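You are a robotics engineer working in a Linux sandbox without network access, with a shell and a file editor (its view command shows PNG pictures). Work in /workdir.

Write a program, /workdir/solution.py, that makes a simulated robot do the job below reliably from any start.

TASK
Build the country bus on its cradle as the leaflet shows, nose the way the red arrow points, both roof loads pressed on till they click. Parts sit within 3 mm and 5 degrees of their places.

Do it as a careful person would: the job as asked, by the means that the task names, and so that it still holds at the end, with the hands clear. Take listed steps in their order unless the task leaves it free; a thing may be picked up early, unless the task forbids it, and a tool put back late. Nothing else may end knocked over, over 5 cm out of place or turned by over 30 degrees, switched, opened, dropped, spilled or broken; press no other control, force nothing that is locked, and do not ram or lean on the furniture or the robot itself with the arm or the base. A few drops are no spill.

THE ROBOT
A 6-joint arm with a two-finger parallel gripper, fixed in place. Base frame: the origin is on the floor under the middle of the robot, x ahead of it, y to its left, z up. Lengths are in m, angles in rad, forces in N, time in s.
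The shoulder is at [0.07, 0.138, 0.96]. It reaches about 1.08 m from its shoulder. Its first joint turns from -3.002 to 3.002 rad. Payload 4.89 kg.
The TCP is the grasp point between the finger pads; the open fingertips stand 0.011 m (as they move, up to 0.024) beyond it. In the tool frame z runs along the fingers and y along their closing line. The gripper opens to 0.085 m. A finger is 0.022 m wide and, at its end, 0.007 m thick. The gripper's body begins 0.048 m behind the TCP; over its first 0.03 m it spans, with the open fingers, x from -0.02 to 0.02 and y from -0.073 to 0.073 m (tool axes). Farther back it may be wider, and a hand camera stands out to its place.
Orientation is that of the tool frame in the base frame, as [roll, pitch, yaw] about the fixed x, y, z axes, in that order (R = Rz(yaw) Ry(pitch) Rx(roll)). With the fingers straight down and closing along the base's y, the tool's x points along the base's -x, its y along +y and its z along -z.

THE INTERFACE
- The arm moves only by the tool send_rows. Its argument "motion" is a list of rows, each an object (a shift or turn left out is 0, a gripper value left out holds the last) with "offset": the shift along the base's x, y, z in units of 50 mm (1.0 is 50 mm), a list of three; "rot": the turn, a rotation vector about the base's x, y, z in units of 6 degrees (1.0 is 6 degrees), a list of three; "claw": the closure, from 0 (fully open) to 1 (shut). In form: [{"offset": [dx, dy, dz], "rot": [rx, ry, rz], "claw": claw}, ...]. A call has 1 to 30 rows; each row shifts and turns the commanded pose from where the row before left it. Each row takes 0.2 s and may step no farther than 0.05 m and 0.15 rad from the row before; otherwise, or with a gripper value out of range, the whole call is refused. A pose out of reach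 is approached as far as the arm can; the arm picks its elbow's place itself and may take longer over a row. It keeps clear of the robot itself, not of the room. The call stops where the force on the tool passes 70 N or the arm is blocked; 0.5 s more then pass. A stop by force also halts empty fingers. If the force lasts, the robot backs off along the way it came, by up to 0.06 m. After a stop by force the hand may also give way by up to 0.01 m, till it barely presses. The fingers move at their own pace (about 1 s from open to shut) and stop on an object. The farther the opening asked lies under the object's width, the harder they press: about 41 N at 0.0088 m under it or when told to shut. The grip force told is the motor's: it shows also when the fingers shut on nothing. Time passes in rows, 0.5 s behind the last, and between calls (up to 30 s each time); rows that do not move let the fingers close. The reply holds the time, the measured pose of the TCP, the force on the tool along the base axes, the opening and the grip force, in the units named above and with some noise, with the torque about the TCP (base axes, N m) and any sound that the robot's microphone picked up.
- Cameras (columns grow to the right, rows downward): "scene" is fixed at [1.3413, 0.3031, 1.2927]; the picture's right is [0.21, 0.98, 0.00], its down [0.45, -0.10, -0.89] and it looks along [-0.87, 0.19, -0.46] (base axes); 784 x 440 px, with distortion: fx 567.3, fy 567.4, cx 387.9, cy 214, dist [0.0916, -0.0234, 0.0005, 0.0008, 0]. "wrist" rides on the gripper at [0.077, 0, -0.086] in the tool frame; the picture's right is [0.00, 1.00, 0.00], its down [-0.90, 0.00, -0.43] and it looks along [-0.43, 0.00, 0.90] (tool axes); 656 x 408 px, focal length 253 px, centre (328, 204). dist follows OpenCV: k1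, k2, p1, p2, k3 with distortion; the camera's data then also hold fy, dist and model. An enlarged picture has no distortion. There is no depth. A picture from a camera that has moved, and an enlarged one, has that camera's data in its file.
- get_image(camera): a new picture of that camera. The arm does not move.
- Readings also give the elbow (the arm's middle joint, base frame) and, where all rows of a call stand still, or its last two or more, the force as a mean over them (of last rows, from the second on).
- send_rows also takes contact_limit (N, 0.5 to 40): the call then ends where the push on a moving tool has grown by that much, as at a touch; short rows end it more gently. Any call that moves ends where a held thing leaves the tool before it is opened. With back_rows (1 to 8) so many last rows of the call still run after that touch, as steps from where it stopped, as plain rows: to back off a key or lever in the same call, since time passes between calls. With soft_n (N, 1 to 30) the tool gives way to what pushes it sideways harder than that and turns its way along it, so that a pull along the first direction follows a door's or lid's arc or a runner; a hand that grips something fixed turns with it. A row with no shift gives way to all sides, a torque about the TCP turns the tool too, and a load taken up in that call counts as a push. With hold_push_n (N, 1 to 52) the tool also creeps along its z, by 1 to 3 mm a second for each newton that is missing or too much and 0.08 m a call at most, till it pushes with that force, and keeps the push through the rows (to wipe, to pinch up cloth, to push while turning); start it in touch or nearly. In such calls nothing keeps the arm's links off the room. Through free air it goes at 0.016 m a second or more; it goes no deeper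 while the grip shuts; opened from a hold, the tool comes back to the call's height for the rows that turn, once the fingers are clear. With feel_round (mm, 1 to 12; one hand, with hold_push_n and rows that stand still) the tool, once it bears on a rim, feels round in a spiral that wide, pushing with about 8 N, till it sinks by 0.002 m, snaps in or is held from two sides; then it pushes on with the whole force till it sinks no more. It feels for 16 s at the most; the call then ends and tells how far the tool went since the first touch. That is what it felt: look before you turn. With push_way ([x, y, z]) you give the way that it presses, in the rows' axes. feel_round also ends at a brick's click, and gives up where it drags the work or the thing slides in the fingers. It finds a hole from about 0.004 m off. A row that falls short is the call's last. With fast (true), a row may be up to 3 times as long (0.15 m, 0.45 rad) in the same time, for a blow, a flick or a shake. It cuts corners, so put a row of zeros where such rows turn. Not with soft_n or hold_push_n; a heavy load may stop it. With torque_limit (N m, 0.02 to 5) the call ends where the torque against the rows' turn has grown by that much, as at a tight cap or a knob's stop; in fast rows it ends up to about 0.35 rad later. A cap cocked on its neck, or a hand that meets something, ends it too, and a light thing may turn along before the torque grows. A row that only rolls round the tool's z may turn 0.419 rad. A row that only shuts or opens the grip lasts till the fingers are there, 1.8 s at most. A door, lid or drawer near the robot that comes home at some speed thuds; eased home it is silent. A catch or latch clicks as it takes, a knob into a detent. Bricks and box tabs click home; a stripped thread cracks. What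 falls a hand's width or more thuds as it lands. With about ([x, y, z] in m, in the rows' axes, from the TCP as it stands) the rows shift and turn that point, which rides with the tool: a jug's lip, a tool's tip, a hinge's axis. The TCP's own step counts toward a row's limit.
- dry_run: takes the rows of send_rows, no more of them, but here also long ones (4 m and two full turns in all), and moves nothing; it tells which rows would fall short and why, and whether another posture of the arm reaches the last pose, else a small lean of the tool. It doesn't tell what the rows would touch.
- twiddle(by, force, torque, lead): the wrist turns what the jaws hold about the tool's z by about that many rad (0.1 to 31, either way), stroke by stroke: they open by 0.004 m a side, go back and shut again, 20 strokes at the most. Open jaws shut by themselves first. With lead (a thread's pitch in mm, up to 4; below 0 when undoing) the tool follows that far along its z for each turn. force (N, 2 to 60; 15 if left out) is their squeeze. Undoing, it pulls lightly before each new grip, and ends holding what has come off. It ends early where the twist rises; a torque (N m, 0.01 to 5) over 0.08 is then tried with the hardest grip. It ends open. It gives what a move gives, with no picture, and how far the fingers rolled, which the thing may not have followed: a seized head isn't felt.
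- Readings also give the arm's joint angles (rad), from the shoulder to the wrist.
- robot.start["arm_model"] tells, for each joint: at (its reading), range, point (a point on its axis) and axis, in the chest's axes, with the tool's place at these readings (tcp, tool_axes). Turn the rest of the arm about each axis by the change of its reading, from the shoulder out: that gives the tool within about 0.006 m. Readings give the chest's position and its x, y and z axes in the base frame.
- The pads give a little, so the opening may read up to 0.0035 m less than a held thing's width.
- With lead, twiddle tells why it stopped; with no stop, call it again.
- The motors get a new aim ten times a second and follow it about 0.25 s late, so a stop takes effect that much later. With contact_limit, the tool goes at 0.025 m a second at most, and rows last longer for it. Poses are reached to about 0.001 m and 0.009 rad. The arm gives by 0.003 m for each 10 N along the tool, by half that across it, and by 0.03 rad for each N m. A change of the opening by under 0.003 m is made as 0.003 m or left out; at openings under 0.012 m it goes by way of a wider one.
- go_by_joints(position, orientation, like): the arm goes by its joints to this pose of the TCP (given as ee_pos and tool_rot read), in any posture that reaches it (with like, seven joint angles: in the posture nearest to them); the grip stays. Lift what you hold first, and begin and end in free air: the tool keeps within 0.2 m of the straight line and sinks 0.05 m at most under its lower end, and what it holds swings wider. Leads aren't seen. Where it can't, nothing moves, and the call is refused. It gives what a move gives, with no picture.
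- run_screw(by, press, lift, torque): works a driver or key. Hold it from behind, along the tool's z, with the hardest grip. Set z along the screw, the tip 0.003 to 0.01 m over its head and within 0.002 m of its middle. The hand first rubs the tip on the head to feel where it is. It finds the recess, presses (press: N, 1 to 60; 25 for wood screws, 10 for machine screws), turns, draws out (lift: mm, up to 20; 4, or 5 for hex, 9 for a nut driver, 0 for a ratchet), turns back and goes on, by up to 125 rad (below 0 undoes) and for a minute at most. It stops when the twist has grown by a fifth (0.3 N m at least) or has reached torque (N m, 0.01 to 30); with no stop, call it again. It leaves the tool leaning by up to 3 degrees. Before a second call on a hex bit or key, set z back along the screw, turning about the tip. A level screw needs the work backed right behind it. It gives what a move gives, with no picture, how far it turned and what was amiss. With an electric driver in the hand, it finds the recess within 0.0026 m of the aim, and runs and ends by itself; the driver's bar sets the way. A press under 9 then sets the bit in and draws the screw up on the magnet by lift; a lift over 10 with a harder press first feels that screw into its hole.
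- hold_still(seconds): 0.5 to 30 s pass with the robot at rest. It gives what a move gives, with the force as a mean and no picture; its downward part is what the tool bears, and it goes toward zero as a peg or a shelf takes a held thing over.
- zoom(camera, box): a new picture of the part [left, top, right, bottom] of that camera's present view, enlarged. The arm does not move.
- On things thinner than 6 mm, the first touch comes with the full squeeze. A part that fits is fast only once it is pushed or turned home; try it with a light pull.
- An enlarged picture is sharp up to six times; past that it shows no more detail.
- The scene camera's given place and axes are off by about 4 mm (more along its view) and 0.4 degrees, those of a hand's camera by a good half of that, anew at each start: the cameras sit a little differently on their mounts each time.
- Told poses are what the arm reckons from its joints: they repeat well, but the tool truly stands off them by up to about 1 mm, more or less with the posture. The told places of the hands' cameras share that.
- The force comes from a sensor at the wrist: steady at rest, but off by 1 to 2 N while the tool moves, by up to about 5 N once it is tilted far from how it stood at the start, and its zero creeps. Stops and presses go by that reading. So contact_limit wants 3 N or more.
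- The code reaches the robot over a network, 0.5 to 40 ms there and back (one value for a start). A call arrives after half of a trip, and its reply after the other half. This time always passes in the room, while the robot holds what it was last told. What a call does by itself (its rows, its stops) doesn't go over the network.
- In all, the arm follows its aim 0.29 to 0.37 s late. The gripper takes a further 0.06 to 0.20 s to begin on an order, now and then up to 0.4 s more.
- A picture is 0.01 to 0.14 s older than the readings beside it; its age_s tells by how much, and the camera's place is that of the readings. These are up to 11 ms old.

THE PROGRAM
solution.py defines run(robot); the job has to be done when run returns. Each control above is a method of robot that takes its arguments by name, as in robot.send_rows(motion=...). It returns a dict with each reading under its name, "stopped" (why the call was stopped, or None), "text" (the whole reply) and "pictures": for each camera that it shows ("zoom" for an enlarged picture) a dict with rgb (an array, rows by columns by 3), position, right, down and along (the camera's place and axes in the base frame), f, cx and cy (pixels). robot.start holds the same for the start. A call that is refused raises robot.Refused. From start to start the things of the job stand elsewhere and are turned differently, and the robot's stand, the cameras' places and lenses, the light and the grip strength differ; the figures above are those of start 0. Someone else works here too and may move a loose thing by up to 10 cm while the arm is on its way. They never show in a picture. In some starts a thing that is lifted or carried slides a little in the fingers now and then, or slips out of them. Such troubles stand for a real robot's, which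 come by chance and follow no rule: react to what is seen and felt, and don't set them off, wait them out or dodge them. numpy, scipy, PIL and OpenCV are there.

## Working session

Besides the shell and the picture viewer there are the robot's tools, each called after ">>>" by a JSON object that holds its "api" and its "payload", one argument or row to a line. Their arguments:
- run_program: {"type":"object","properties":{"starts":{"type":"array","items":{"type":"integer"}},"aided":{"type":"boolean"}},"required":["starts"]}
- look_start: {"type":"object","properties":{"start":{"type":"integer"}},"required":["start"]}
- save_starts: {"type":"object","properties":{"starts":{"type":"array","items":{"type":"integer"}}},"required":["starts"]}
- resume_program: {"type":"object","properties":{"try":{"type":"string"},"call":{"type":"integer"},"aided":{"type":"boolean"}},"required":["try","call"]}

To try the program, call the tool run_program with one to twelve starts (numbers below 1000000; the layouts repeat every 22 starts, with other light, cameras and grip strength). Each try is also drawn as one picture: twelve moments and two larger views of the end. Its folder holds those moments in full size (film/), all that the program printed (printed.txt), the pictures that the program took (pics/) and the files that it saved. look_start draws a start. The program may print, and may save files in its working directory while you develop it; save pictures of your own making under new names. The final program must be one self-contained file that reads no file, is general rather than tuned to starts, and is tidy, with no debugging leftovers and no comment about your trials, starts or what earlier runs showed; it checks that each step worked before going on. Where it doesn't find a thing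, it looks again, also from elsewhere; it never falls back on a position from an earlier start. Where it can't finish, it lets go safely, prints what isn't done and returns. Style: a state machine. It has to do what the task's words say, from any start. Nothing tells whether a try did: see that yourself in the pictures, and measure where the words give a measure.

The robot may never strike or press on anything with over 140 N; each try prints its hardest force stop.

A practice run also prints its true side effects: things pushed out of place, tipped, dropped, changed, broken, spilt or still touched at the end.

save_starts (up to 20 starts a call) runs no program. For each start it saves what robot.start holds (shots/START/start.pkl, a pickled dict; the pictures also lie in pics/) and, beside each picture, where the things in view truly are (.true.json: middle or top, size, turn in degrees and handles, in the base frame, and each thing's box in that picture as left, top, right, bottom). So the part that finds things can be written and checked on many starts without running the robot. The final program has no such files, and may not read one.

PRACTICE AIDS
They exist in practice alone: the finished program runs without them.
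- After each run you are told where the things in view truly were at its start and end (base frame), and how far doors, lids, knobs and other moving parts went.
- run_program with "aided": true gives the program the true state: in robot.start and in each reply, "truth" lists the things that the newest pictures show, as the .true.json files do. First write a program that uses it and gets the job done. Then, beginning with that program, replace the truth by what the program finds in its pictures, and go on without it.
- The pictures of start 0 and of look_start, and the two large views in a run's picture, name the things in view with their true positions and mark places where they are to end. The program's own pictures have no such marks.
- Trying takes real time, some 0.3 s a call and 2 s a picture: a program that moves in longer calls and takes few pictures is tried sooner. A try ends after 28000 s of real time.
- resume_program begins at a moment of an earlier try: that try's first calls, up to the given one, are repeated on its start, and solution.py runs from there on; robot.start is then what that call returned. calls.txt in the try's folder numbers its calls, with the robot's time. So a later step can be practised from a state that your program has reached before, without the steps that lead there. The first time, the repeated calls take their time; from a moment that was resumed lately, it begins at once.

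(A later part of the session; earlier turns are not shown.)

>>> {"api": "run_program", "payload": {
  "starts": [146,168,157,158,159,160]
}}

```text
start 146: the program ran to its end; ended at 698 s after 470 calls; force stops 0; side effects: none; picture: runs/029_start146/film.png
truly, at the start (base frame, m): bus chassis middle [0.298, 0.505, 0.759], turned -164.0 degrees; wheel set middle [0.177, 0.791, 0.76], turned -66.0 degrees; wheel set middle [-0.102, 0.51, 0.76], turned 79.0 degrees; bus bumper middle [0.039, 0.544, 0.747], turned -87.0 degrees; bus bonnet middle [0.135, 0.503, 0.754], turned 176.0 degrees; bus body middle [0.677, 0.786, 0.755], turned 54.0 degrees; bus bench middle [0.462, 0.537, 0.761], turned -34.0 degrees; bus bench middle [0.385, 0.786, 0.761], turned -178.0 degrees; bus bench middle [0.534, 0.784, 0.761], turned 86.0 degrees; windscreen panel middle [0.473, 0.665, 0.78], turned 0.0 degrees; tail board middle [0.448, 0.79, 0.774], turned 123.0 degrees; spare wheel middle [0.656, 0.503, 0.755], turned -144.0 degrees; bus roof middle [0.021, 0.699, 0.753], turned 130.0 degrees; toy milk churn middle [0.561, 0.839, 0.753], turned 121.0 degrees; toy coffee sack middle [0.325, 0.789, 0.757], turned 51.0 degrees
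truly, at the end (base frame, m): bus chassis middle [0.28, 0.675, 0.785], turned 0.0 degrees; wheel set middle [0.211, 0.676, 0.776], turned 0.0 degrees; wheel set middle [0.365, 0.675, 0.776], turned 180.0 degrees; bus bumper middle [0.391, 0.674, 0.784], turned 0.0 degrees; bus bonnet middle [0.367, 0.674, 0.811], turned -1.0 degrees; bus body middle [0.249, 0.675, 0.812], turned 180.0 degrees; bus bench middle [0.249, 0.675, 0.827], turned 0.0 degrees; bus bench middle [0.208, 0.675, 0.827], turned 0.0 degrees; bus bench middle [0.291, 0.675, 0.827], turned 0.0 degrees; windscreen panel middle [0.328, 0.675, 0.84], turned 0.0 degrees; tail board middle [0.162, 0.675, 0.84], turned 0.0 degrees; spare wheel middle [0.158, 0.674, 0.833], turned 0.0 degrees; bus roof middle [0.249, 0.675, 0.881], turned 0.0 degrees; toy milk churn middle [0.279, 0.675, 0.898], turned -68.0 degrees; toy coffee sack middle [0.209, 0.675, 0.897], turned -157.0 degrees; leaflet middle [0.28, 0.939, 0.873], turned 0.0 degrees
The bus is built.

start 168: the program ran to its end; ended at 736 s after 501 calls; force stops 0; side effects: none; picture: runs/029_start168/film.png
truly, at the start (base frame, m): bus chassis middle [0.298, 0.505, 0.759], turned -164.0 degrees; wheel set middle [0.177, 0.791, 0.76], turned -66.0 degrees; wheel set middle [-0.102, 0.51, 0.76], turned 79.0 degrees; bus bumper middle [0.039, 0.544, 0.747], turned -87.0 degrees; bus bonnet middle [0.135, 0.503, 0.754], turned 176.0 degrees; bus body middle [0.677, 0.786, 0.755], turned 54.0 degrees; bus bench middle [0.462, 0.537, 0.761], turned -34.0 degrees; bus bench middle [0.385, 0.786, 0.761], turned -178.0 degrees; bus bench middle [0.534, 0.784, 0.761], turned 86.0 degrees; windscreen panel middle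 [0.473, 0.665, 0.78], turned 0.0 degrees; tail board middle [0.448, 0.79, 0.774], turned 123.0 degrees; spare wheel middle [0.656, 0.503, 0.755], turned -144.0 degrees; bus roof middle [0.021, 0.699, 0.753], turned 130.0 degrees; toy milk churn middle [0.561, 0.839, 0.753], turned 121.0 degrees; toy coffee sack middle [0.325, 0.789, 0.757], turned 51.0 degrees; baluster middle [-0.132, 0.71, 0.765], turned 0.0 degrees
truly, at the end (base frame, m): bus chassis middle [0.28, 0.675, 0.785], turned 0.0 degrees; wheel set middle [0.211, 0.675, 0.776], turned 0.0 degrees; wheel set middle [0.365, 0.675, 0.776], turned 180.0 degrees; bus bumper middle [0.391, 0.675, 0.784], turned 0.0 degrees; bus bonnet middle [0.367, 0.675, 0.811], turned 0.0 degrees; bus body middle [0.249, 0.675, 0.812], turned -180.0 degrees; bus bench middle [0.248, 0.675, 0.827], turned 0.0 degrees; bus bench middle [0.206, 0.675, 0.827], turned 0.0 degrees; bus bench middle [0.291, 0.675, 0.827], turned 0.0 degrees; windscreen panel middle [0.328, 0.676, 0.84], turned 0.0 degrees; tail board middle [0.161, 0.675, 0.84], turned 0.0 degrees; spare wheel middle [0.158, 0.675, 0.833], turned 0.0 degrees; bus roof middle [0.249, 0.676, 0.881], turned 0.0 degrees; toy milk churn middle [0.279, 0.676, 0.898], turned -67.0 degrees; toy coffee sack middle [0.209, 0.676, 0.897], turned 113.0 degrees; leaflet middle [0.28, 0.939, 0.873], turned 0.0 degrees
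The bus is built.

start 157: the program ran to its end; ended at 658 s after 444 calls; force stops 0; side effects: none; picture: runs/029_start157/film.png
truly, at the start (base frame, m): bus chassis middle [0.371, 0.377, 0.759], turned -127.0 degrees; wheel set middle [0.038, 0.595, 0.76], turned 133.0 degrees; wheel set middle [0.183, 0.734, 0.76], turned -6.0 degrees; bus bumper middle [0.075, 0.503, 0.747], turned 51.0 degrees; bus bonnet middle [0.239, 0.401, 0.754], turned 167.0 degrees; bus body middle [0.726, 0.501, 0.755], turned -151.0 degrees; bus bench middle [0.536, 0.73, 0.761], turned -152.0 degrees; bus bench middle [0.511, 0.541, 0.761], turned -139.0 degrees; bus bench middle [0.353, 0.741, 0.761], turned -134.0 degrees; windscreen panel middle [0.523, 0.615, 0.78], turned 0.0 degrees; tail board middle [0.574, 0.469, 0.774], turned -155.0 degrees; spare wheel middle [0.637, 0.701, 0.755], turned -162.0 degrees; bus roof middle [0.057, 0.768, 0.753], turned -74.0 degrees; toy milk churn middle [0.266, 0.742, 0.753], turned -21.0 degrees; toy coffee sack middle [0.691, 0.742, 0.757], turned -111.0 degrees; baluster middle [-0.124, 0.66, 0.765], turned 0.0 degrees
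truly, at the end (base frame, m): bus chassis middle [0.33, 0.625, 0.785], turned 0.0 degrees; wheel set middle [0.414, 0.625, 0.776], turned 0.0 degrees; wheel set middle [0.262, 0.625, 0.776], turned 0.0 degrees; bus bumper middle [0.441, 0.625, 0.784], turned 0.0 degrees; bus bonnet middle [0.417, 0.625, 0.811], turned 0.0 degrees; bus body middle [0.298, 0.625, 0.812], turned 0.0 degrees; bus bench middle [0.34, 0.626, 0.827], turned 0.0 degrees; bus bench middle [0.298, 0.626, 0.827], turned 0.0 degrees; bus bench middle [0.256, 0.625, 0.827], turned 0.0 degrees; windscreen panel middle [0.377, 0.625, 0.84], turned 0.0 degrees; tail board middle [0.211, 0.625, 0.84], turned 0.0 degrees; spare wheel middle [0.205, 0.625, 0.833], turned 180.0 degrees; bus roof middle [0.299, 0.624, 0.881], turned 0.0 degrees; toy milk churn middle [0.329, 0.624, 0.898], turned -91.0 degrees; toy coffee sack middle [0.259, 0.624, 0.897], turned 91.0 degrees; leaflet middle [0.412, 0.915, 0.873], turned -4.0 degrees
The bus is built.

start 158: the program ran to its end; ended at 668 s after 445 calls; force stops 0; side effects: none; picture: runs/029_start158/film.png
truly, at the start (base frame, m): bus chassis middle [0.413, 0.47, 0.759], turned 60.0 degrees; wheel set middle [0.264, 0.478, 0.76], turned 116.0 degrees; wheel set middle [0.6, 0.56, 0.76], turned 165.0 degrees; bus bumper middle [0.188, 0.681, 0.747], turned 56.0 degrees; bus bonnet middle [0.049, 0.59, 0.754], turned -8.0 degrees; bus body middle [0.811, 0.556, 0.755], turned -103.0 degrees; bus bench middle [0.692, 0.506, 0.761], turned 26.0 degrees; bus bench middle [0.556, 0.791, 0.761], turned -112.0 degrees; bus bench middle [0.786, 0.718, 0.761], turned 10.0 degrees; windscreen panel middle [0.623, 0.665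, 0.78], turned 0.0 degrees; tail board middle [0.672, 0.412, 0.774], turned 128.0 degrees; spare wheel middle [0.621, 0.729, 0.755], turned -126.0 degrees; bus roof middle [0.146, 0.884, 0.753], turned -95.0 degrees; toy milk churn middle [0.518, 0.46, 0.753], turned -80.0 degrees; toy coffee sack middle [0.754, 0.786, 0.757], turned 168.0 degrees
truly, at the end (base frame, m): bus chassis middle [0.43, 0.675, 0.785], turned 0.0 degrees; wheel set middle [0.362, 0.675, 0.776], turned 0.0 degrees; wheel set middle [0.515, 0.674, 0.776], turned 0.0 degrees; bus bumper middle [0.541, 0.674, 0.784], turned 0.0 degrees; bus bonnet middle [0.517, 0.674, 0.811], turned 0.0 degrees; bus body middle [0.398, 0.675, 0.812], turned -180.0 degrees; bus bench middle [0.398, 0.675, 0.827], turned 0.0 degrees; bus bench middle [0.356, 0.675, 0.827], turned 1.0 degrees; bus bench middle [0.441, 0.675, 0.827], turned 0.0 degrees; windscreen panel middle [0.477, 0.675, 0.84], turned 0.0 degrees; tail board middle [0.311, 0.675, 0.84], turned 0.0 degrees; spare wheel middle [0.308, 0.675, 0.833], turned 180.0 degrees; bus roof middle [0.399, 0.675, 0.881], turned 0.0 degrees; toy milk churn middle [0.429, 0.675, 0.898], turned -90.0 degrees; toy coffee sack middle [0.359, 0.675, 0.897], turned -158.0 degrees; leaflet middle [0.451, 0.974, 0.873], turned -2.0 degrees
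The bus is built.

start 159: the program ran to its end; ended at 709 s after 465 calls; force stops 0; side effects: none; picture: runs/029_start159/film.png
truly, at the start (base frame, m): bus chassis middle [0.393, 0.475, 0.759], turned 3.0 degrees; wheel set middle [0.24, 0.376, 0.76], turned -177.0 degrees; wheel set middle [0.375, 0.35, 0.76], turned 141.0 degrees; bus bumper middle [0.002, 0.502, 0.747], turned 118.0 degrees; bus bonnet middle [0.158, 0.452, 0.754], turned 84.0 degrees; bus body middle [0.675, 0.41, 0.755], turned 119.0 degrees; bus bench middle [0.591, 0.693, 0.761], turned 179.0 degrees; bus bench middle [0.473, 0.392, 0.761], turned 7.0 degrees; bus bench middle [0.676, 0.702, 0.761], turned -24.0 degrees; windscreen panel middle [0.573, 0.565, 0.78], turned 0.0 degrees; tail board middle [0.395, 0.697, 0.774], turned -32.0 degrees; spare wheel middle [0.491, 0.723, 0.756], turned 177.0 degrees; bus roof middle [0.123, 0.604, 0.753], turned -103.0 degrees; toy milk churn middle [0.502, 0.328, 0.753], turned 53.0 degrees; toy coffee sack middle [0.76, 0.613, 0.757], turned -135.0 degrees
truly, at the end (base frame, m): bus chassis middle [0.38, 0.575, 0.785], turned 0.0 degrees; wheel set middle [0.312, 0.575, 0.776], turned 180.0 degrees; wheel set middle [0.465, 0.575, 0.776], turned 0.0 degrees; bus bumper middle [0.491, 0.574, 0.784], turned 0.0 degrees; bus bonnet middle [0.467, 0.575, 0.811], turned 0.0 degrees; bus body middle [0.348, 0.575, 0.812], turned 0.0 degrees; bus bench middle [0.348, 0.575, 0.827], turned 0.0 degrees; bus bench middle [0.306, 0.574, 0.827], turned 0.0 degrees; bus bench middle [0.391, 0.574, 0.827], turned 0.0 degrees; windscreen panel middle [0.427, 0.575, 0.84], turned 0.0 degrees; tail board middle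 [0.261, 0.575, 0.84], turned -1.0 degrees; spare wheel middle [0.257, 0.575, 0.833], turned 0.0 degrees; bus roof middle [0.349, 0.575, 0.881], turned 0.0 degrees; toy milk churn middle [0.379, 0.575, 0.898], turned 89.0 degrees; toy coffee sack middle [0.309, 0.575, 0.897], turned 143.0 degrees; leaflet middle [0.43, 0.869, 0.873], turned 5.0 degrees
The bus is built.

start 160: the program ran to its end; ended at 670 s after 457 calls; force stops 0; side effects: none; picture: runs/029_start160/film.png
truly, at the start (base frame, m): bus chassis middle [0.189, 0.394, 0.759], turned 96.0 degrees; wheel set middle [0.273, 0.391, 0.76], turned 79.0 degrees; wheel set middle [0.057, 0.5, 0.76], turned 88.0 degrees; bus bumper middle [0.048, 0.428, 0.747], turned 76.0 degrees; bus bonnet middle [0.25, 0.756, 0.754], turned -17.0 degrees; bus body middle [0.695, 0.489, 0.755], turned 68.0 degrees; bus bench middle [0.451, 0.398, 0.761], turned 166.0 degrees; bus bench middle [0.575, 0.503, 0.761], turned -91.0 degrees; bus bench middle [0.703, 0.635, 0.761], turned 112.0 degrees; windscreen panel middle [0.473, 0.615, 0.78], turned 0.0 degrees; tail board middle [0.45, 0.73, 0.774], turned 77.0 degrees; spare wheel middle [0.364, 0.784, 0.755], turned -116.0 degrees; bus roof middle [0.031, 0.672, 0.753], turned -35.0 degrees; toy milk churn middle [0.279, 0.512, 0.753], turned -59.0 degrees; toy coffee sack middle [0.392, 0.552, 0.757], turned 60.0 degrees; baluster middle [-0.132, 0.66, 0.765], turned 0.0 degrees
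truly, at the end (base frame, m): bus chassis middle [0.28, 0.625, 0.785], turned 0.0 degrees; wheel set middle [0.364, 0.626, 0.776], turned 0.0 degrees; wheel set middle [0.212, 0.624, 0.776], turned -180.0 degrees; bus bumper middle [0.391, 0.626, 0.784], turned 0.0 degrees; bus bonnet middle [0.367, 0.626, 0.811], turned 1.0 degrees; bus body middle [0.249, 0.625, 0.812], turned 0.0 degrees; bus bench middle [0.207, 0.625, 0.827], turned 0.0 degrees; bus bench middle [0.249, 0.624, 0.827], turned 0.0 degrees; bus bench middle [0.291, 0.624, 0.827], turned 0.0 degrees; windscreen panel middle [0.328, 0.625, 0.84], turned 0.0 degrees; tail board middle [0.162, 0.625, 0.84], turned 0.0 degrees; spare wheel middle [0.158, 0.625, 0.833], turned 0.0 degrees; bus roof middle [0.249, 0.625, 0.881], turned 0.0 degrees; toy milk churn middle [0.279, 0.625, 0.898], turned -91.0 degrees; toy coffee sack middle [0.209, 0.625, 0.897], turned -113.0 degrees; leaflet middle [0.326, 0.932, 0.873], turned 0.0 degrees
The bus is built.
```

```bash
cd /workdir; cat tmp/tr.sh; for s in 146 168 157 158 159 160; do echo "== $s"; grep -E "survey|TROUBLE|forget|track_down|False" runs/029_start$s/log.txt | cut -c1-330; done; echo; head -30 runs/029_start146/log.txt | cut -c1-200;  echo; head -24 runs/029_start168/log.txt | cut -c1-200
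```

```text
#!/bin/bash
# troubles and their surroundings, compact
grep -E "TROUBLE|forget|track_down|False|make_room|drag|divert|lower|seat=False|is in place|nowhere|snug|injected|left the" $1/log.txt | grep -vE "^(carry|pick|align|insert|drag|snug):|carry TROUBLE the arm stopped" | sed -E 's/cpu [0-9.]+ ?//; s/ +/ /g; s/ None F.*//; s/^The (.*) is in place./  OK \1/; s/the held thing left the tool/DROP/' | cut -c1-${2:-120} | awk '{k=$0; gsub(/[-0-9.\[\]# ]/,"",k); c[k]++; if (c[k]<=4 || k ~ /OK/) print}'
== 146
[  29.0 #19] locate  -> survey cpu 9.3 
[ 107.3 #106] survey  -> find cpu 23.3 cradle:0.79 body:0.72 bench:0.81 bench:0.76 bench:0.74 bonnet:0.68 windscreen:0.78 tail board:0.82 spare wheel:0.78 sack:0.66 churn:0.67 rack:0.70 roof:0.70 wheel set:0.80 wheel set:0.81 bumper:0.63 chassis:0.78 lacks []
[ 592.0 #406] plan churn -> pick cpu 4.1 w26 c0.2+1.6+0.0 lean 15>0 open 40 seat=False
[ 681.5 #457] snug churn -> review cpu 0.1 (False, array([-5.31,  0.05, -1.09]))
== 168
[  36.4 #20] locate  -> survey cpu 14.2 
[ 121.1 #121] survey  -> find cpu 22.7 cradle:0.84 chassis:0.63 body:0.78 bench:0.75 bench:0.76 bench:0.76 bonnet:0.79 tail board:0.82 spare wheel:0.78 sack:0.73 churn:0.73 wheel set:0.70 wheel set:0.86 bumper:0.69 roof:0.85 rack:0.50 lacks ['windscreen']
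[ 158.7 #147] pick TROUBLE the wheel set is not where it was
[ 167.8 #154]   inspect wheel set False q 0.84 [176.19 790.48 759.26] up [ 1.  0. -0.] cpu 1.7
[ 167.8 #154]   forget wheel set [176.19 790.48 759.26]
[ 171.7 #157]   track_down wheel set False lacks False cpu 0.3
[ 485.4 #353]   track_down windscreen True lacks False cpu 7.2
[ 634.1 #441] plan churn -> pick cpu 4.9 w35 c1.2+0.3+0.0 lean 20>5 open 49 seat=False
[ 719.9 #488] snug churn -> review cpu 0.1 (False, array([-7.72,  0.07, -0.06]))
== 157
[  36.9 #20] locate  -> survey cpu 13.9 
[ 111.9 #108] survey  -> find cpu 19.2 cradle:0.84 chassis:0.81 body:0.72 bench:0.72 bench:0.80 bonnet:0.67 windscreen:0.76 tail board:0.70 spare wheel:0.69 sack:0.78 rack:0.65 bench:0.79 wheel set:0.81 bumper:0.74 churn:0.69 roof:0.81 wheel set:0.73 lacks []
[ 642.1 #431] snug churn -> review cpu 0.2 (False, array([-5.89, -0.15, -0.67]))
== 158
[  31.3 #20] locate  -> survey cpu 12.1 
[ 104.1 #100] survey  -> find cpu 18.2 cradle:0.79 rack:0.64 chassis:0.80 body:0.63 bench:0.84 bench:0.76 bench:0.75 windscreen:0.69 tail board:0.84 wheel set:0.73 spare wheel:0.77 sack:0.74 bonnet:0.76 wheel set:0.77 bumper:0.69 churn:0.75 roof:0.72 lacks []
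[ 651.2 #432] snug churn -> review cpu 0.2 (False, array([-7.06, -0.23,  0.24]))
== 159
[  33.3 #20] locate  -> survey cpu 14.2 
[ 111.3 #101] survey  -> find cpu 20.3 cradle:0.74 bench:0.77 bench:0.77 bench:0.75 windscreen:0.74 wheel set:0.76 spare wheel:0.83 sack:0.63 churn:0.67 rack:0.68 chassis:0.65 roof:0.65 bonnet:0.69 tail board:0.82 wheel set:0.73 bumper:0.70 body:0.68 lacks []
[ 660.1 #439] snug churn -> review cpu 0.2 (False, array([-6.3 ,  0.45, -0.65]))
[ 688.7 #458]   inspect bench False q 0.69 [349.89 574.49 827.01] up [0. 0. 1.] cpu 7.7
[ 700.0 #464]   inspect bench False q 0.71 [391.89 574.49 827.09] up [0. 0. 1.] cpu 9.0
== 160
[  36.3 #20] locate  -> survey cpu 14.5 
[ 108.3 #105] survey  -> find cpu 16.7 cradle:0.82 chassis:0.75 body:0.65 bench:0.74 bench:0.80 bench:0.78 windscreen:0.68 tail board:0.75 wheel set:0.83 sack:0.80 churn:0.79 rack:0.71 bonnet:0.80 wheel set:0.84 bumper:0.82 roof:0.70 spare wheel:0.91 lacks []
[ 560.9 #386] pick TROUBLE the sack is not where it was
[ 654.4 #444] snug churn -> review cpu 0.1 (False, array([-6.65, -0.15, -0.32]))

[  29.0 #19]   mount [-3.12 -1.16  5.07 -0.04 -0.1   0.09] cradle [280.99 675.67 740.44] -0.08
[  29.0 #19] locate  -> survey cpu 9.3 
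[ 107.3 #106]   mount [-2.86 -1.19  5.46  0.04 -0.07  0.  ] cradle [280.84 675.43 739.78] -0.01
[ 107.3 #106] survey  -> find cpu 23.3 cradle:0.79 body:0.72 bench:0.81 bench:0.76 bench:0.74 bonnet:0.68 windscreen:0.78 tail board:0.82 spare wheel:0.78 sack:0.66 churn:0.67 rack:0.70 roof:0.70 whee
[ 110.6 #109]   inspect chassis True q 0.73 [298.57 505.13 757.44] up [-0.01 -0.    1.  ] cpu 0.6
[ 110.6 #109] plan chassis -> pick cpu 0.4 w35 c0.0+0.0+0.0 lean 0>0 open 49 seat=True
[ 122.8 #115] pick chassis -> carry cpu 0.1 opening 34.7 of 35.0
[ 129.5 #118]   held q 0.62 [ 0.49 -0.42 -0.04  0.01  0.16 -0.06] slip [ 0.02  0.11 -0.03] cpu 0.7
[ 132.3 #121]   held q 0.63 [ 0.51 -0.51 -0.08 -0.1   0.12  0.03] slip [ 0.09  0.12 -0.15] cpu 0.8
[ 135.2 #122] insert chassis -> release cpu 0.0 [ 0.16  0.07 -0.03 -0.19  0.24  0.01]
[ 138.8 #126] verify chassis -> accept cpu 0.1 [ 0.32  0.19 -0.08 -0.17  0.18 -0.09] q 0.67
The chassis is in place.
[ 141.8 #129]   inspect wheel set True q 0.78 [176.77 791.06 759.55] up [ 1. -0. -0.] cpu 0.3
[ 141.8 #129] plan wheel set -> pick cpu 0.2 w58 c0.0+0.0+0.0 lean 0>0 open 72 seat=True
[ 152.8 #135] pick wheel set -> carry cpu 0.2 opening 57.9 of 58.0
[ 156.5 #138]   held q 0.77 [ 0.11 -0.69  0.32 -0.03  0.   -0.11] slip [ 0.02  0.13 -0.22] cpu 0.4
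[ 159.0 #141]   held q 0.76 [ 0.37 -0.43  0.35 -0.02  0.   -0.12] slip [ 0.05  0.14 -0.34] cpu 0.4
[ 164.3 #142] insert wheel set -> release cpu 0.0 [ 0.36  0.27  0.19  0.3  -0.11  0.16]
[ 168.1 #146] verify wheel set -> accept cpu 0.1 [ 0.05  0.5   0.04 -0.01 -0.    0.11] q 0.80
The wheel set is in place.
[ 173.6 #149]   inspect wheel set True q 0.84 [-101.43  510.71  759.44] up [ 1. -0. -0.] cpu 0.3
[ 173.6 #149] plan wheel set -> pick cpu 0.1 w58 c0.0+0.0+0.0 lean 0>0 open 72 seat=True
[ 185.0 #155] pick wheel set -> carry cpu 0.1 opening 57.9 of 58.0
[ 192.9 #159]   held q 0.77 [ 0.41 -0.29  0.19  0.05 -0.   -0.27] slip [ 0.1   0.17 -0.09] cpu 0.4
[ 195.4 #162]   held q 0.78 [ 0.51 -0.32  0.26  0.01 -0.   -0.2 ] slip [ 0.16  0.22 -0.1 ] cpu 0.4
[ 200.7 #163] insert wheel set -> release cpu 0.0 [ 0.42  0.37 -0.21 -0.07 -0.11  0.2 ]
[ 204.1 #167] verify wheel set -> accept cpu 0.1 [ 0.58  0.48 -0.21 -0.03 -0.    0.31] q 0.81
The wheel set is in place.
[ 209.2 #170]   inspect bumper True q 0.74 [ 39.88 544.36 747.56] up [-0. -0.  1.] cpu 0.3
[ 209.2 #170] plan bumper -> pick cpu 0.4 w56 c0.7+0.0+0.0 lean 0>0 open 70 seat=True

[  36.4 #20]   mount [-0.04  0.45 -4.42  0.1  -0.05  0.11] cradle [280.1  674.49 739.16] -0.11
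[  36.4 #20] locate  -> survey cpu 14.2 
[ 103.4 #109]   inspect rack True q 0.50 [534.41 664.66 748.6 ] up [-0.   -0.01  1.  ] cpu 0.8
[ 121.1 #121]   mount [-0.58  0.71 -5.17  0.04  0.08  0.03] cradle [280.35 674.6  740.14] 0.01
[ 121.1 #121] survey  -> find cpu 22.7 cradle:0.84 chassis:0.63 body:0.78 bench:0.75 bench:0.76 bench:0.76 bonnet:0.79 tail board:0.82 spare wheel:0.78 sack:0.73 churn:0.73 wheel set:0.70 wheel set:0.
[ 124.4 #124]   inspect chassis True q 0.76 [298.07 504.1  758.32] up [ 0. -0.  1.] cpu 0.6
[ 124.4 #124] plan chassis -> pick cpu 0.4 w35 c0.0+0.0+0.0 lean 0>0 open 49 seat=True
[ 136.6 #130] pick chassis -> carry cpu 0.1 opening 34.9 of 35.0
[ 143.2 #133]   held q 0.72 [-0.15  0.34 -0.18  0.1  -0.38  0.15] slip [ 0.06 -0.   -0.02] cpu 0.3
[ 145.4 #136]   held q 0.69 [ 0.05  0.27 -0.25  0.08 -0.38  0.11] slip [ 0.07 -0.04  0.02] cpu 0.3
[ 147.8 #137]    stop: row 7: touch 5.0 F [ 0.4 -0.9 -0.4] w 0.0349 
[ 147.8 #137] insert chassis -> release cpu 0.0 [ 0.55  0.26  0.29 -0.01  0.11  0.16]
[ 151.0 #141] verify chassis -> accept cpu 0.1 [ 0.32  0.04  0.2  -0.4   0.34  0.06] q 0.70
The chassis is in place.
[ 154.1 #144]   inspect wheel set True q 0.84 [176.19 790.48 759.26] up [ 1.  0. -0.] cpu 0.3
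[ 154.1 #144] plan wheel set -> pick cpu 0.2 w58 c0.0+0.0+0.0 lean 0>0 open 72 seat=True
[ 158.7 #147] pick TROUBLE the wheel set is not where it was
pick: the wheel set is not where it was
[ 160.7 #148] recover wheel set -> find cpu 0.0 
[ 167.8 #154]   inspect wheel set False q 0.84 [176.19 790.48 759.26] up [ 1.  0. -0.] cpu 1.7
[ 167.8 #154]   forget wheel set [176.19 790.48 759.26]
[ 171.7 #157]   track_down wheel set False lacks False cpu 0.3
[ 171.7 #157] find wheel set -> find cpu 2.0 
[ 174.6 #160]   inspect wheel set True q 0.84 [127.85 772.99 760.28] up [1. 0. 0.] cpu 0.3
```

View /workdir/runs/029_start146/film.png

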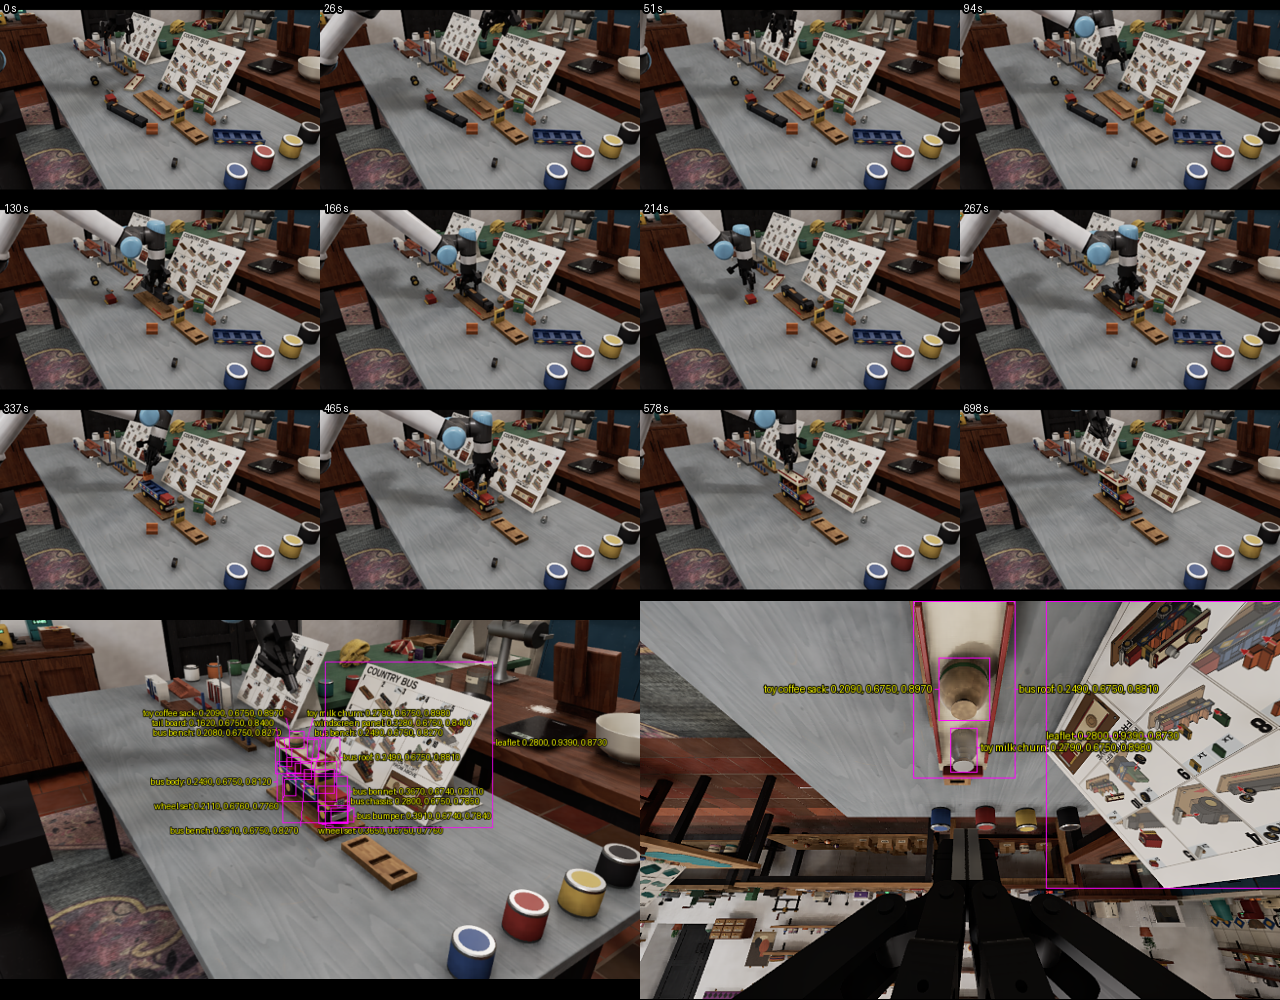

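```bash
cd /workdir && cat src/20_models.py; sed -n 1,110p src/35_finder.py
```

```text
# ---------------------------------------------------------------- the kit

def pair(make):
    """The pieces that make(side) gives for both sides."""
    return [piece for side in (-1, 1) for piece in make(side)]


def patch(x, y, z, normal, colour):
    """A rectangular print; its span along the normal is a single place."""
    corners = [[x, b, c] for b, c in ((y[0], z[0]), (y[1], z[0]), (y[1], z[1]), (y[0], z[1]))] if normal[0] else \
              [[a, y, c] for a, c in ((x[0], z[0]), (x[1], z[0]), (x[1], z[1]), (x[0], z[1]))]
    return [Print(corners, normal, colour)]


def turns(axis, count, about=(0, 0, 0)):
    """The poses that split a full turn about the axis into equal steps."""
    about = np.array(about, float) * MM
    return [pose(about - R @ about, R) for R in (turn(axis * 2 * np.pi * k / count) for k in range(count))]


@dataclass
class Site:
    """Two faces that the fingers can take: their middle (mm), normal, distance (mm) and a cost."""
    at: tuple
    axis: np.ndarray
    width: float
    cost: float = 0.0
    curved: bool = False


class Kind:
    """A sort of thing: its shape, the colours that give it away, its symmetries and its grip sites.

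    Where it looks much the same both ways round, telling gives the lines of sight that settle it.
    """

    def __init__(self, name, pieces, keys, twins=(np.eye(4),), sites=(), step=2.0, count=1, telling=()):
        self.name, self.keys, self.sites, self.count, self.telling = name, keys.split(), sites, count, telling
        self.model, self.twins = Model(pieces, step), np.array(twins)
        self.rests = self._rests() if sites else [np.eye(4)]

    def _rests(self):
        """The poses in which it can lie on a table at height zero."""
        hull, weight = Solid(self.model.corners, ""), self.model.skin.mean(0)
        rests = []
        for plane in sorted(hull.planes, key=lambda plane: -np.abs(plane[:3]).max()):
            down = plane[:3]
            foot = weight - (weight @ down + plane[3]) * down
            around = foot + 1.5 * MM * np.array([T[:3, :2] @ [1, 0] for T in turns(Z, 8)]) @ align(Z, down).T
            known = any((self.twins[:, :3, :3] @ down @ -rest[2, :3]).max() > np.cos(14 * DEG) for rest in rests)
            if hull.depth(around).max() < 0.01 * MM and not known and norm(foot - weight) < 45 * MM:
                rests.append(pose(-Z * plane[3], align(down, -Z)))
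        return rests

    def wobble(self, T):
        """A cost for leaving the thing at this pose on a table: high if it rolls or tips easily."""
        corners, weight = apply(T, self.model.corners), apply(T, self.model.skin.mean(0))
        foot = corners[corners[:, 2] < corners[:, 2].min() + 0.3 * MM]
        sides = ConvexHull(foot[:, :2], qhull_options="QJ").equations
        tipping = -(sides[:, :2] @ weight[:2] + sides[:, 2]).max() / (weight[2] - foot[0, 2])
        return 4 * max(0.0, 1 - tipping / 0.3)

    def twin_near(self, T, other):
        """Of the poses that look the same as T, the one that is turned least from the other."""
        twins = T @ self.twins
        best = twins[np.argmax((twins[:, :3, :3] * other[:3, :3]).sum((1, 2)))]
        if len(twins) < ROUND:
            return best
        axis = best[:3, :3] @ unit(rotvec(self.twins[1]))
        return pose(best[:3, 3], turn(axis * (difference(other, best)[3:] @ axis)) @ best[:3, :3])


def round_twins(axis, flip=None):
    flips = [np.eye(4)] if flip is None else turns(flip, 2)
    return [F @ T for F in flips for T in turns(axis, ROUND)]


ROUND = 24

CRADLE = Kind(
    "cradle",
    box(270, 110, (0, 10), "wood", bevel=0.8) + box(210, 28, (9, 26), "wood", bevel=0.6)
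    + box(60, 14, (24, 32), "wood", top=1.3)
    + [Print([(35, -46.2, 10), (80.6, -46.2, 10), (80.6, -39.8, 10), (35, -39.8, 10)], Z, "red"),
       Print([(80.6, -52, 10), (105.1, -43, 10), (80.6, -34, 10)], Z, "red")]
    + [Lathe([(9, 3.2), (10.5, 3.2)], "silver", at=(x, y, 0)) for x in (-126, 126) for y in (-46, 46)],
    "wood", step=4)

RACK = Kind(
    "rack",
    pocketed((-17, 142.6), 64, (0, 15.6), "wood",
             [((x - 7.1, x + 7.1), width, (6, 40)) for x, width in ((0, 50), (70.2, 50), (124, 36))]),
    "wood", step=4)

CHASSIS = Kind(
    "chassis",
    box(230, 35, (0, 6.8), "black") + box((-115, -71.7), 35, (6.8, 30.8), "black", top=1.3)
    + box((-64.4, 81.5), 35, (6.8, 30.8), "black", top=1.3)
    + pocketed((88.9, 115), 35, (6.8, 30.8), "black", [((97, 120), 17.5, (11.5, 21))])
    + box((-56, -6), 16, (28, 36), "wood", top=1.3) + box((64.5, 79.5), 23, (28, 36), "wood", top=1.3),
    "black", step=3,
    sites=[Site((x, 0, 21), Y, 35, abs(x) / 40) for x in (-40, -20, 0, 20, 40)]
    + [Site((0, 0, 7), Y, 35, 1.5)] + [Site((x, y, 15.4), Z, 30.8, x / 40) for x in (10, 40) for y in (-9, 9)])

WHEEL_SET = Kind(
    "wheel set",
    [Lathe([(-19, 3), (19, 3)], "silver", Y)]
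    + pair(lambda s: [Lathe([(19, 17.9), (21, 19.9), (27, 19.9), (29, 17.9)], "black", s * Y),
                      Lathe([(18.85, 10.1), (29.15, 10.1)], "yellow", s * Y)]),
    "black", round_twins(Y, X), count=2,
    sites=[Site((0, 0, 0), Y, 58), Site((0, 24, 0), X, 39.8, 1.5, True)])

BUMPER = Kind(
    "bumper",
    box((0, 8.2), 56, (0, 14), "silver", bevel=1.0) + box((-17, 2), 14.2, (0, 7.8), "wood", bevel=0.6),
    "wood silver", step=1.5,
    sites=[Site((4.1, 0, 7), Y, 56), Site((4.1, 0, 7), Z, 14, 0.5), Site((4.1, 19.5, 7), X, 8.2, 1.0),
           Site((4.1, -19.5, 7), X, 8.2, 1.0), Site((-10, 0, 3.9), Y, 14.2, 1.0), Site((-10, 0, 3.9), Z, 7.8, 1.0)])

BONNET = Kind(
    "bonnet",
    box(54, 40, (0, 27.8), "red") + pair(lambda s: box((-24, 22), (20.5 * s, 29 * s), (0, 7.4), "yellow", bevel=1.9))
    + patch(27, (-9.4, 9.4), (2.2, 23), X, "black"),
    "red", telling=(X, -X),
    sites=[Site((0, 0, 19), Y, 40), Site((0, 0, 16), X, 54, 0.3), Site((0, 0, 14), Z, 27.8, 0.5)])

BODY = Kind(
    "body",
    box(178, 58, (0, 9.4), "blue")
    + pair(lambda s: [piece for a, b in ((11.5, 30.5), (53.5, 72.6), (85.4, 89))
                      for piece in box((a * s, b * s), 52, (9.4, 19.2), "blue", top=1.3)])
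    + pair(lambda s: box(175, (23.6 * s, 27 * s), (9.4, 19.2), "blue", top=1.3)
           + box(178, (25.1 * s, 29 * s), (9.4, 30), "blue", bevel=0.5)
           + [mark for z in (2, 25.2) for mark in patch((-86, 86), 29 * s, (z, z + 2), s * Y, "any")]
           + [Print([(34.4 * k + x, 29 * s, 14.5 + z) for x, z in ((-17, 0), (0, -8.9), (17, 0), (0, 8.9))], s * Y, "any")
              for k in range(-2, 3)]),
    "blue", turns(Z, 2), step=3,
    sites=[Site((x, 0, 19), Y, 58, x / 30) for x in (0, 15, 30, 45, 75)] + [Site((x, 0, 8), Y, 58, 1.5 + x / 30) for x in (0, 75)]
    + [Site((x, y, 17), X, width, cost) for x, width, cost in ((0, 61, 1.2), (71.25, 35.5, 2.0)) for y in (-5, 5)]
    + [Site((0, 27, 15), Z, 30, 2.0)])

BENCH = Kind(
    "bench",
    box(22, 46, (0, 18.4), "orange", bevel=0.6) + box((-11, -5.4), 46, (17, 42), "orange", bevel=0.6),
    "orange", count=3,
    sites=[Site((-8.2, 0, 31), X, 5.6, 0.2), Site((-8.2, 0, 32), Y, 46), Site((-2, 0, 12), Y, 46),
           Site((0, 0, 10), X, 22, 0.3), Site((-8.2, 0, 21), Z, 42, 1.0)])

PANEL_SITES = [Site((0, 0, 54), Y, 46), Site((0, 0, 56), X, 12, 0.1), Site((0, 0, 42), Y, 46, 0.3),
               Site((0, 0, 30), Y, 46, 0.6), Site((0, 0, 34), Z, 68, 1.0)]

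WINDSCREEN = Kind(
    "windscreen",
    box(12, 46, (0, 68), "yellow", top=1.3, foot=0.8)
    + pair(lambda s: pair(lambda t: patch(6 * s, (1.3 * t, 19.4 * t), (34.2, 57.2), s * X, "any"))),
    "yellow", turns(Z, 2), sites=PANEL_SITES)

TAIL_BOARD = Kind(
    "tail board",
    box(12, 46, (0, 68), "green", top=1.3, foot=0.8) + patch(-6, (-21, 21), (48.3, 60.3), -X, "any")
    + [Lathe([(5, 3.5), (22, 3.5), (23, 2.5)], "wood", -X, (0, 0, 28.1))],
    "green", sites=PANEL_SITES)

SPARE_WHEEL = Kind(
    "spare wheel",
    [Lathe([(-6, 15.9), (6, 15.9)], "black", X), Lathe([(-6.2, 9.1), (6.2, 9.1)], "yellow", X),
     Lathe([(-6.3, 4.1), (6.3, 4.1)], "any", X)],
    "black", round_twins(X, Z), step=1.5,
    sites=[Site((0, 0, 0), Y, 31.8, 0, True), Site((0, 0, 0), X, 12.4, 0.5)])

ROOF = Kind(
    "roof",
    box(188, 58, (0, 11.5), "cream") + box((82.3, 88), 47, (10.5, 25.5), "red", bevel=0.8)
    + pair(lambda s: box((-90, 70), (24 * s, 28 * s), (10.5, 17.4), "red", bevel=0.6))
    + [Lathe([(10.5, r), (20.4, r), (21.4, r - 0.9)], "wood", at=(x, 0, 0)) for x, r in ((-40, 4.9), (30, 2.9))],
    "cream", step=3,
    sites=[Site((x, 0, 7), Y, 58, abs(x) / 30) for x in (-75, -45, -30, -15, 0, 15, 30, 45, 75)]
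    + [Site((0, y, 8.7), Z, 17.4, 2.0) for y in (-26, 26)])

SACK = Kind(
    "sack",
    [Lathe([(0, 15.7), (3, 17.9), (10, 18.3), (18, 18), (24, 14.1), (27.5, 11.2), (29, 6.3), (33.5, 9)], "tan", rounded=True),
     Lathe([(8.5, 18.35), (12.5, 18.35)], "any")],
    "tan", round_twins(Z), step=1.5, sites=[Site((0, 0, 12), Y, 36, 0, True), Site((0, 0, 16.8), Z, 33.5, 1.0)])

CHURN = Kind(
    "churn",
    [Lathe([(0, 13), (20, 13), (28.6, 6.9), (32, 6.9)], "silver", rounded=True), Lathe([(32, 10), (35, 10)], "silver")],
    "silver", round_twins(Z), step=1.5, sites=[Site((0, 0, 12), Y, 26, 0, True), Site((0, 0, 17.5), Z, 35, 1.0)])

KIT = [CHASSIS, BODY, ROOF, BENCH, BONNET, WINDSCREEN, TAIL_BOARD, WHEEL_SET, SPARE_WHEEL, SACK, BUMPER, CHURN]


# ---------------------------------------------------------------- recognising things

# The spans of hue (degrees), saturation and value that each paint shows beside the table's grey.
PAINTS = {
    "red": ((-1, 9), (0.38, 1), (0.2, 9)),
    "orange": ((15, 21.3), (0.38, 1), (0.2, 9)),
    "wood": ((24, 30), (0.36, 0.75), (0.15, 9)),
    "tan": ((26.5, 34), (0.24, 0.5), (0.2, 9)),
    "yellow": ((33, 46), (0.42, 1), (0.2, 9)),
    "green": ((70, 150), (0.16, 0.7), (0.12, 9)),
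    "blue": ((215, 232), (0.26, 1), (0.12, 9)),
    "cream": ((28, 50), (0.1, 0.36), (0.35, 9)),
    "silver": (None, (-1, 0.13), (0.4, 9)),
    "mirrored wood": ((18, 38), (0.05, 0.25), (0.4, 1.15)),
    "table": (None, (-1, 0.04), (0.6, 1.2)),
}


def within(values, span, soft):
    return np.clip(1 + np.minimum(values - span[0], span[1] - values) / soft, 0, 1)


def likeness(tints, colour):
    """How well the pixels' tints fit a paint, from 0 to 1."""
    hue, saturation, value = np.moveaxis(tints, -1, 0)
    if colour == "any":
        return np.ones_like(value)
    if colour == "black":
        return within(value, (-1, 0.5), 0.25) * within(saturation * value, (-1, 0.08), 0.07)
    hues, saturations, values = PAINTS[colour]
    like = within(saturation, saturations, 0.02 + 0.2 * abs(saturations[0]) if hues else 0.06) * within(value, values, 0.15)
    if colour == "silver":
        return np.maximum(like, 0.85 * likeness(tints, "mirrored wood"))
    return like * within((hue + 60) % 360 - 60, hues, 2.5 + 0.8 / np.maximum(value, 0.1)) if hues else like


def explained(picture, bodies):
    """How far each pixel is accounted for by the hand or by one of the bodies."""
    share = np.zeros(picture.rgb.shape[:2], np.float32)
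    for body in bodies:
        for colour in set(body.model.colours) - {"any"}:
            where = picture.silhouette([s for s in body.model.solids + body.model.marks if s.colour == colour], body.T)
            share[where] = np.maximum(share[where], likeness(picture.tints()[where], colour))
    share = cv2.morphologyEx(share, cv2.MORPH_CLOSE, np.ones((5, 5), np.uint8))
    for hand in picture.shot.hand:
        share[picture.silhouette(hand.model.solids, hand.T)] = 1
    return share


def leads(picture, kind, free, level):
    """Places over the level where the picture has an unexplained patch of the kind's colours, lone patches first."""
    tints, model, found = picture.tints(), kind.model, []
    level += 15 * MM
    pixel = picture.project(picture.on_level(picture.centre, level))[1] / picture.f
    sigma = 0.5 * model.radius / pixel
    shrink = max(1, int(sigma / 4))
    for rank, colour in enumerate(kind.keys):
        like = likeness(tints, colour)
        if colour == "silver":
            value = (100 * tints[..., 2]).clip(0, 255).astype(np.uint8)
            like = like * within(np.abs(value - cv2.medianBlur(value, 21).astype(np.float32)), (30, 999), 18)
        small = cv2.resize((like * free).astype(np.float32), None, fx=1 / shrink, fy=1 / shrink, interpolation=cv2.INTER_AREA)
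        density, around = (cv2.GaussianBlur(small, (0, 0), width * sigma / shrink) for width in (1, 3))
        expected = model.area * (model.skin_colours == colour).mean() / 5 / (3 * np.pi * (sigma * pixel) ** 2)
        peaks = (density >= ndimage.maximum_filter(density, 2 * int(sigma / shrink) + 1)) & (density > 0.12 * expected)
        for v, u in np.argwhere(peaks):
            oddness = abs(np.log(density[v, u] / expected)) + rank
            if oddness < 2.5:
                place = picture.on_level(np.array([u + 0.5, v + 0.5]) * shrink, level)
                found.append((oddness + 1.5 * around[v, u] / density[v, u], place))
    return [place for _, place in sorted(found, key=lambda lead: lead[0])]


def facing_skin(picture, body, others, most):
    """Some of the body's skin points that the picture shows: points, colours and seen areas."""
    model = body.model
    facing = (unit(apply(inverse(body.T), picture.camera()[:3, 3]) - model.skin) * model.skin_normals).sum(1)
    which = np.flatnonzero(facing > 0.15)
    every = max(1.0, len(which) / most)
    which = which[np.argsort(which * 0.618034 % 1)[:most]]
    points = apply(body.T, model.skin[which])
    seen = in_sight(picture, points, [body] + [b for b in others if b is not body])
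    return points[seen], model.skin_colours[which[seen]], facing[which[seen]] * every * (1.5 * model.step) ** 2


def colour_support(pictures, body, others, expected=False):
    """How well the pictures show the body's colours, and the share of its skin that they see.

    Silver mirrors what is near it, so on a body that is expected to be there it may take any colour.
    """
    right, total = np.zeros((2, len(body.model.colours)))
    for picture in pictures:
        points, colours, areas = facing_skin(picture, body, others, 600)
        pixels = picture.project(points)[0].astype(int)
        tints = picture.tints()[pixels[:, 1], pixels[:, 0]]
        for k, colour in enumerate(body.model.colours):
            if colour != "any":
                least = 0.75 if expected and colour == "silver" else 0.0
                right[k] += likeness(tints[colours == colour], colour).clip(least) @ areas[colours == colour]
                total[k] += areas[colours == colour].sum()
    weights = (total + 20 * MM ** 2) ** -0.3
    return float(right @ weights / (total @ weights + 1e-12)), total.sum() / body.model.area


def quality(pictures, body, others, expected=False):
    """How well the pictures bear the body out, from 0 to 1, by its edges, its colours and its room."""
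    colours, seen = colour_support(pictures, body, others, expected)
    if seen < 1 / 60:
```

```bash
cd /workdir && grep -n -B2 -A8 "track_down windscreen" runs/029_start168/log.txt | cut -c1-200; ls runs/029_start168 runs/029_start168/pics | head -80; cat tmp/lib.py tmp/t30.py; ls tmp
```

```text
101-The tail board is in place.
102-[ 485.4 #353]   inspect windscreen True q 0.74 [473.54 664.52 780.87] up [0.02 0.01 1.  ] cpu 0.6
103:[ 485.4 #353]   track_down windscreen True lacks False cpu 7.2
104-[ 487.7 #356]   inspect windscreen True q 0.91 [473.05 664.49 780.93] up [0.01 0.   1.  ] cpu 0.7
105-[ 487.7 #356] plan windscreen -> pick cpu 0.2 w46 c0.0+0.0+0.0 lean 0>0 open 60 seat=True
106-[ 502.4 #363] pick windscreen -> carry cpu 0.2 opening 46.1 of 46.0
107-[ 505.7 #366]   held q 0.90 [-0.56  0.6   1.51  0.    0.35 -0.01] slip [-0.18  0.11 -0.4 ] cpu 0.6
108-[ 508.3 #369]   held q 0.80 [-0.67  0.85  1.29  0.03  0.25 -0.03] slip [-0.22  0.1  -0.34] cpu 0.6
109-[ 512.0 #370]    stop: row 13: touch 5.0 F [ 0.9 -1.5  0.3] w 0.0461 
110-[ 512.0 #370] insert windscreen -> release cpu 0.0 [ 0.43  0.6  -0.81 -0.12 -0.18  0.14]
111-[ 515.4 #374] verify windscreen -> accept cpu 0.4 [ 0.82  0.39 -0.25 -0.07 -0.15  0.08] q 0.90
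runs/029_start168:
calls.txt
film
film.png
log.txt
ov
pics
printed.txt
snap
solution.py

runs/029_start168/pics:
000_scene.json
000_scene.png
000_wrist.json
000_wrist.png
002_scene.json
002_scene.png
005_wrist.json
005_wrist.png
006_zoom.json
006_zoom.png
007_zoom.json
007_zoom.png
008_zoom.json
008_zoom.png
009_zoom.json
009_zoom.png
013_wrist.json
013_wrist.png
014_zoom.json
014_zoom.png
016_wrist.json
016_wrist.png
017_zoom.json
017_zoom.png
020_wrist.json
020_wrist.png
021_zoom.json
021_zoom.png
023_wrist.json
023_wrist.png
024_zoom.json
024_zoom.png
027_wrist.json
027_wrist.png
029_wrist.json
029_wrist.png
030_zoom.json
030_zoom.png
031_zoom.json
031_zoom.png
032_zoom.json
032_zoom.png
033_zoom.json
033_zoom.png
034_zoom.json
034_zoom.png
035_zoom.json
035_zoom.png
036_zoom.json
036_zoom.png
037_zoom.json
037_zoom.png
039_zoom.json
039_zoom.png
040_zoom.json
040_zoom.png
041_zoom.json
041_zoom.png
042_zoom.json
042_zoom.png
043_zoom.json
043_zoom.png
044_zoom.json
044_zoom.png
045_zoom.json
045_zoom.png
046_zoom.json
046_zoom.png
import glob,sys,os,pickle,json,time
os.chdir('/workdir'); sys.path.insert(0,'/workdir/tmp')
for _f in sorted(glob.glob('/workdir/src/[0-9]*.py')): exec(compile(open(_f).read(),_f,'exec'))
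np.set_printoptions(precision=3,suppress=True,linewidth=200)
NAMES={'bus chassis':CHASSIS,'wheel set':WHEEL_SET,'bus bumper':BUMPER,'bus bonnet':BONNET,'bus body':BODY,'bus bench':BENCH,'windscreen panel':WINDSCREEN,'tail board':TAIL_BOARD,'spare wheel':SPARE_WHEEL,'bus roof':ROOF,'toy milk churn':CHURN,'toy coffee sack':SACK}
exec(open('/workdir/tmp/pl.py').read())
fs=sorted(glob.glob('runs/02[0-9]_*/snap/relief.pkl'))
want=sys.argv[1].split(',')
ims=[]
for f in fs:
    if not any(f.split('/')[1].endswith('start'+w) for w in want): continue
    j=job_of(sorted(glob.glob(os.path.dirname(f)+'/*_plan.pkl'))[0]); w=j.world; C=inverse(w.cradle.T)
    S=470; im=np.full((int(1.1*S),int(1.6*S),3),255,np.uint8)
    px=lambda p:(int((p[0]+0.8)*S),int((0.55-p[1])*S))
    cl=apply(C,w.clutter()); cl=cl[np.argsort(cl[:,2])]
    for p in apply(C,w.relief)[::3]: cv2.circle(im,px(p),0,(255,200,255),-1)
    for p in cl: cv2.circle(im,px(p),2,tuple(int(v) for v in cv2.applyColorMap(np.uint8([[np.clip(p[2]/.25*255,0,255)]]),cv2.COLORMAP_JET)[0,0]),-1)
    for b in w.bodies:
        for p in apply(C,b.cloud()[::5]): cv2.circle(im,px(p),0,(0,0,0),-1)
    cv2.circle(im,px(apply(C,w.chain.base)),6,(0,0,0),2)
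    for x in np.arange(-.8,.8,.1): cv2.line(im,px((x,-.55)),px((x,-.53)),(0,0,0))
    cv2.rectangle(im,px(-WORK_AREA),px(WORK_AREA),(0,160,0))
    cv2.putText(im,f.split('/')[1],(5,20),0,.6,(0,0,0),1); ims.append(im)
while len(ims)%2: ims.append(ims[0]*0)
cv2.imwrite('tmp/a.png',np.vstack([np.hstack(ims[i:i+2]) for i in range(0,len(ims),2)]))
a.png
a0.png
a1.png
b.png
b0.png
b1.png
c1.py
camstats.npy
cand0.pkl
cand1.pkl
cs.pkl
cs.py
cs2.py
d1.py
d2.py
d3.py
dev.py
dims.py
e1.py
e2.py
e3.py
e4.py
e5.py
ed.py
emu.py
ev.sh
feat0.pkl
feat1.pkl
gt.pkl
gt.py
lay.py
lay0.png
lay1.png
leads.pkl
lib.py
m0.png
m12.png
m18.png
m6.png
mont.py
o0
o0.txt
o1
o1.txt
o2.txt
paints.pkl
params.json
pl.py
pm.py
poses.pkl
q0.txt
q1.txt
rect.py
sh.py
show.py
src_017
src_019
src_026
src_027
t1.py
t10.py
t11.py
t11_old.txt
t12.py
t13.py
t14.py
t15.py
t16.py
t17.py
t18.py
t19.py
t2.py
t20.py
t21.py
t22.py
t23.py
t24.py
t25.py
t26.py
t27.py
t28.py
t29.py
t3.py
t30.py
t31.py
t32.py
t33.py
t4.py
t40.py
t41.py
t42.py
t43.py
t5.py
t6.py
t7.py
t8.py
t9.py
tints.pkl
tr.py
tr.sh
v1.py
```

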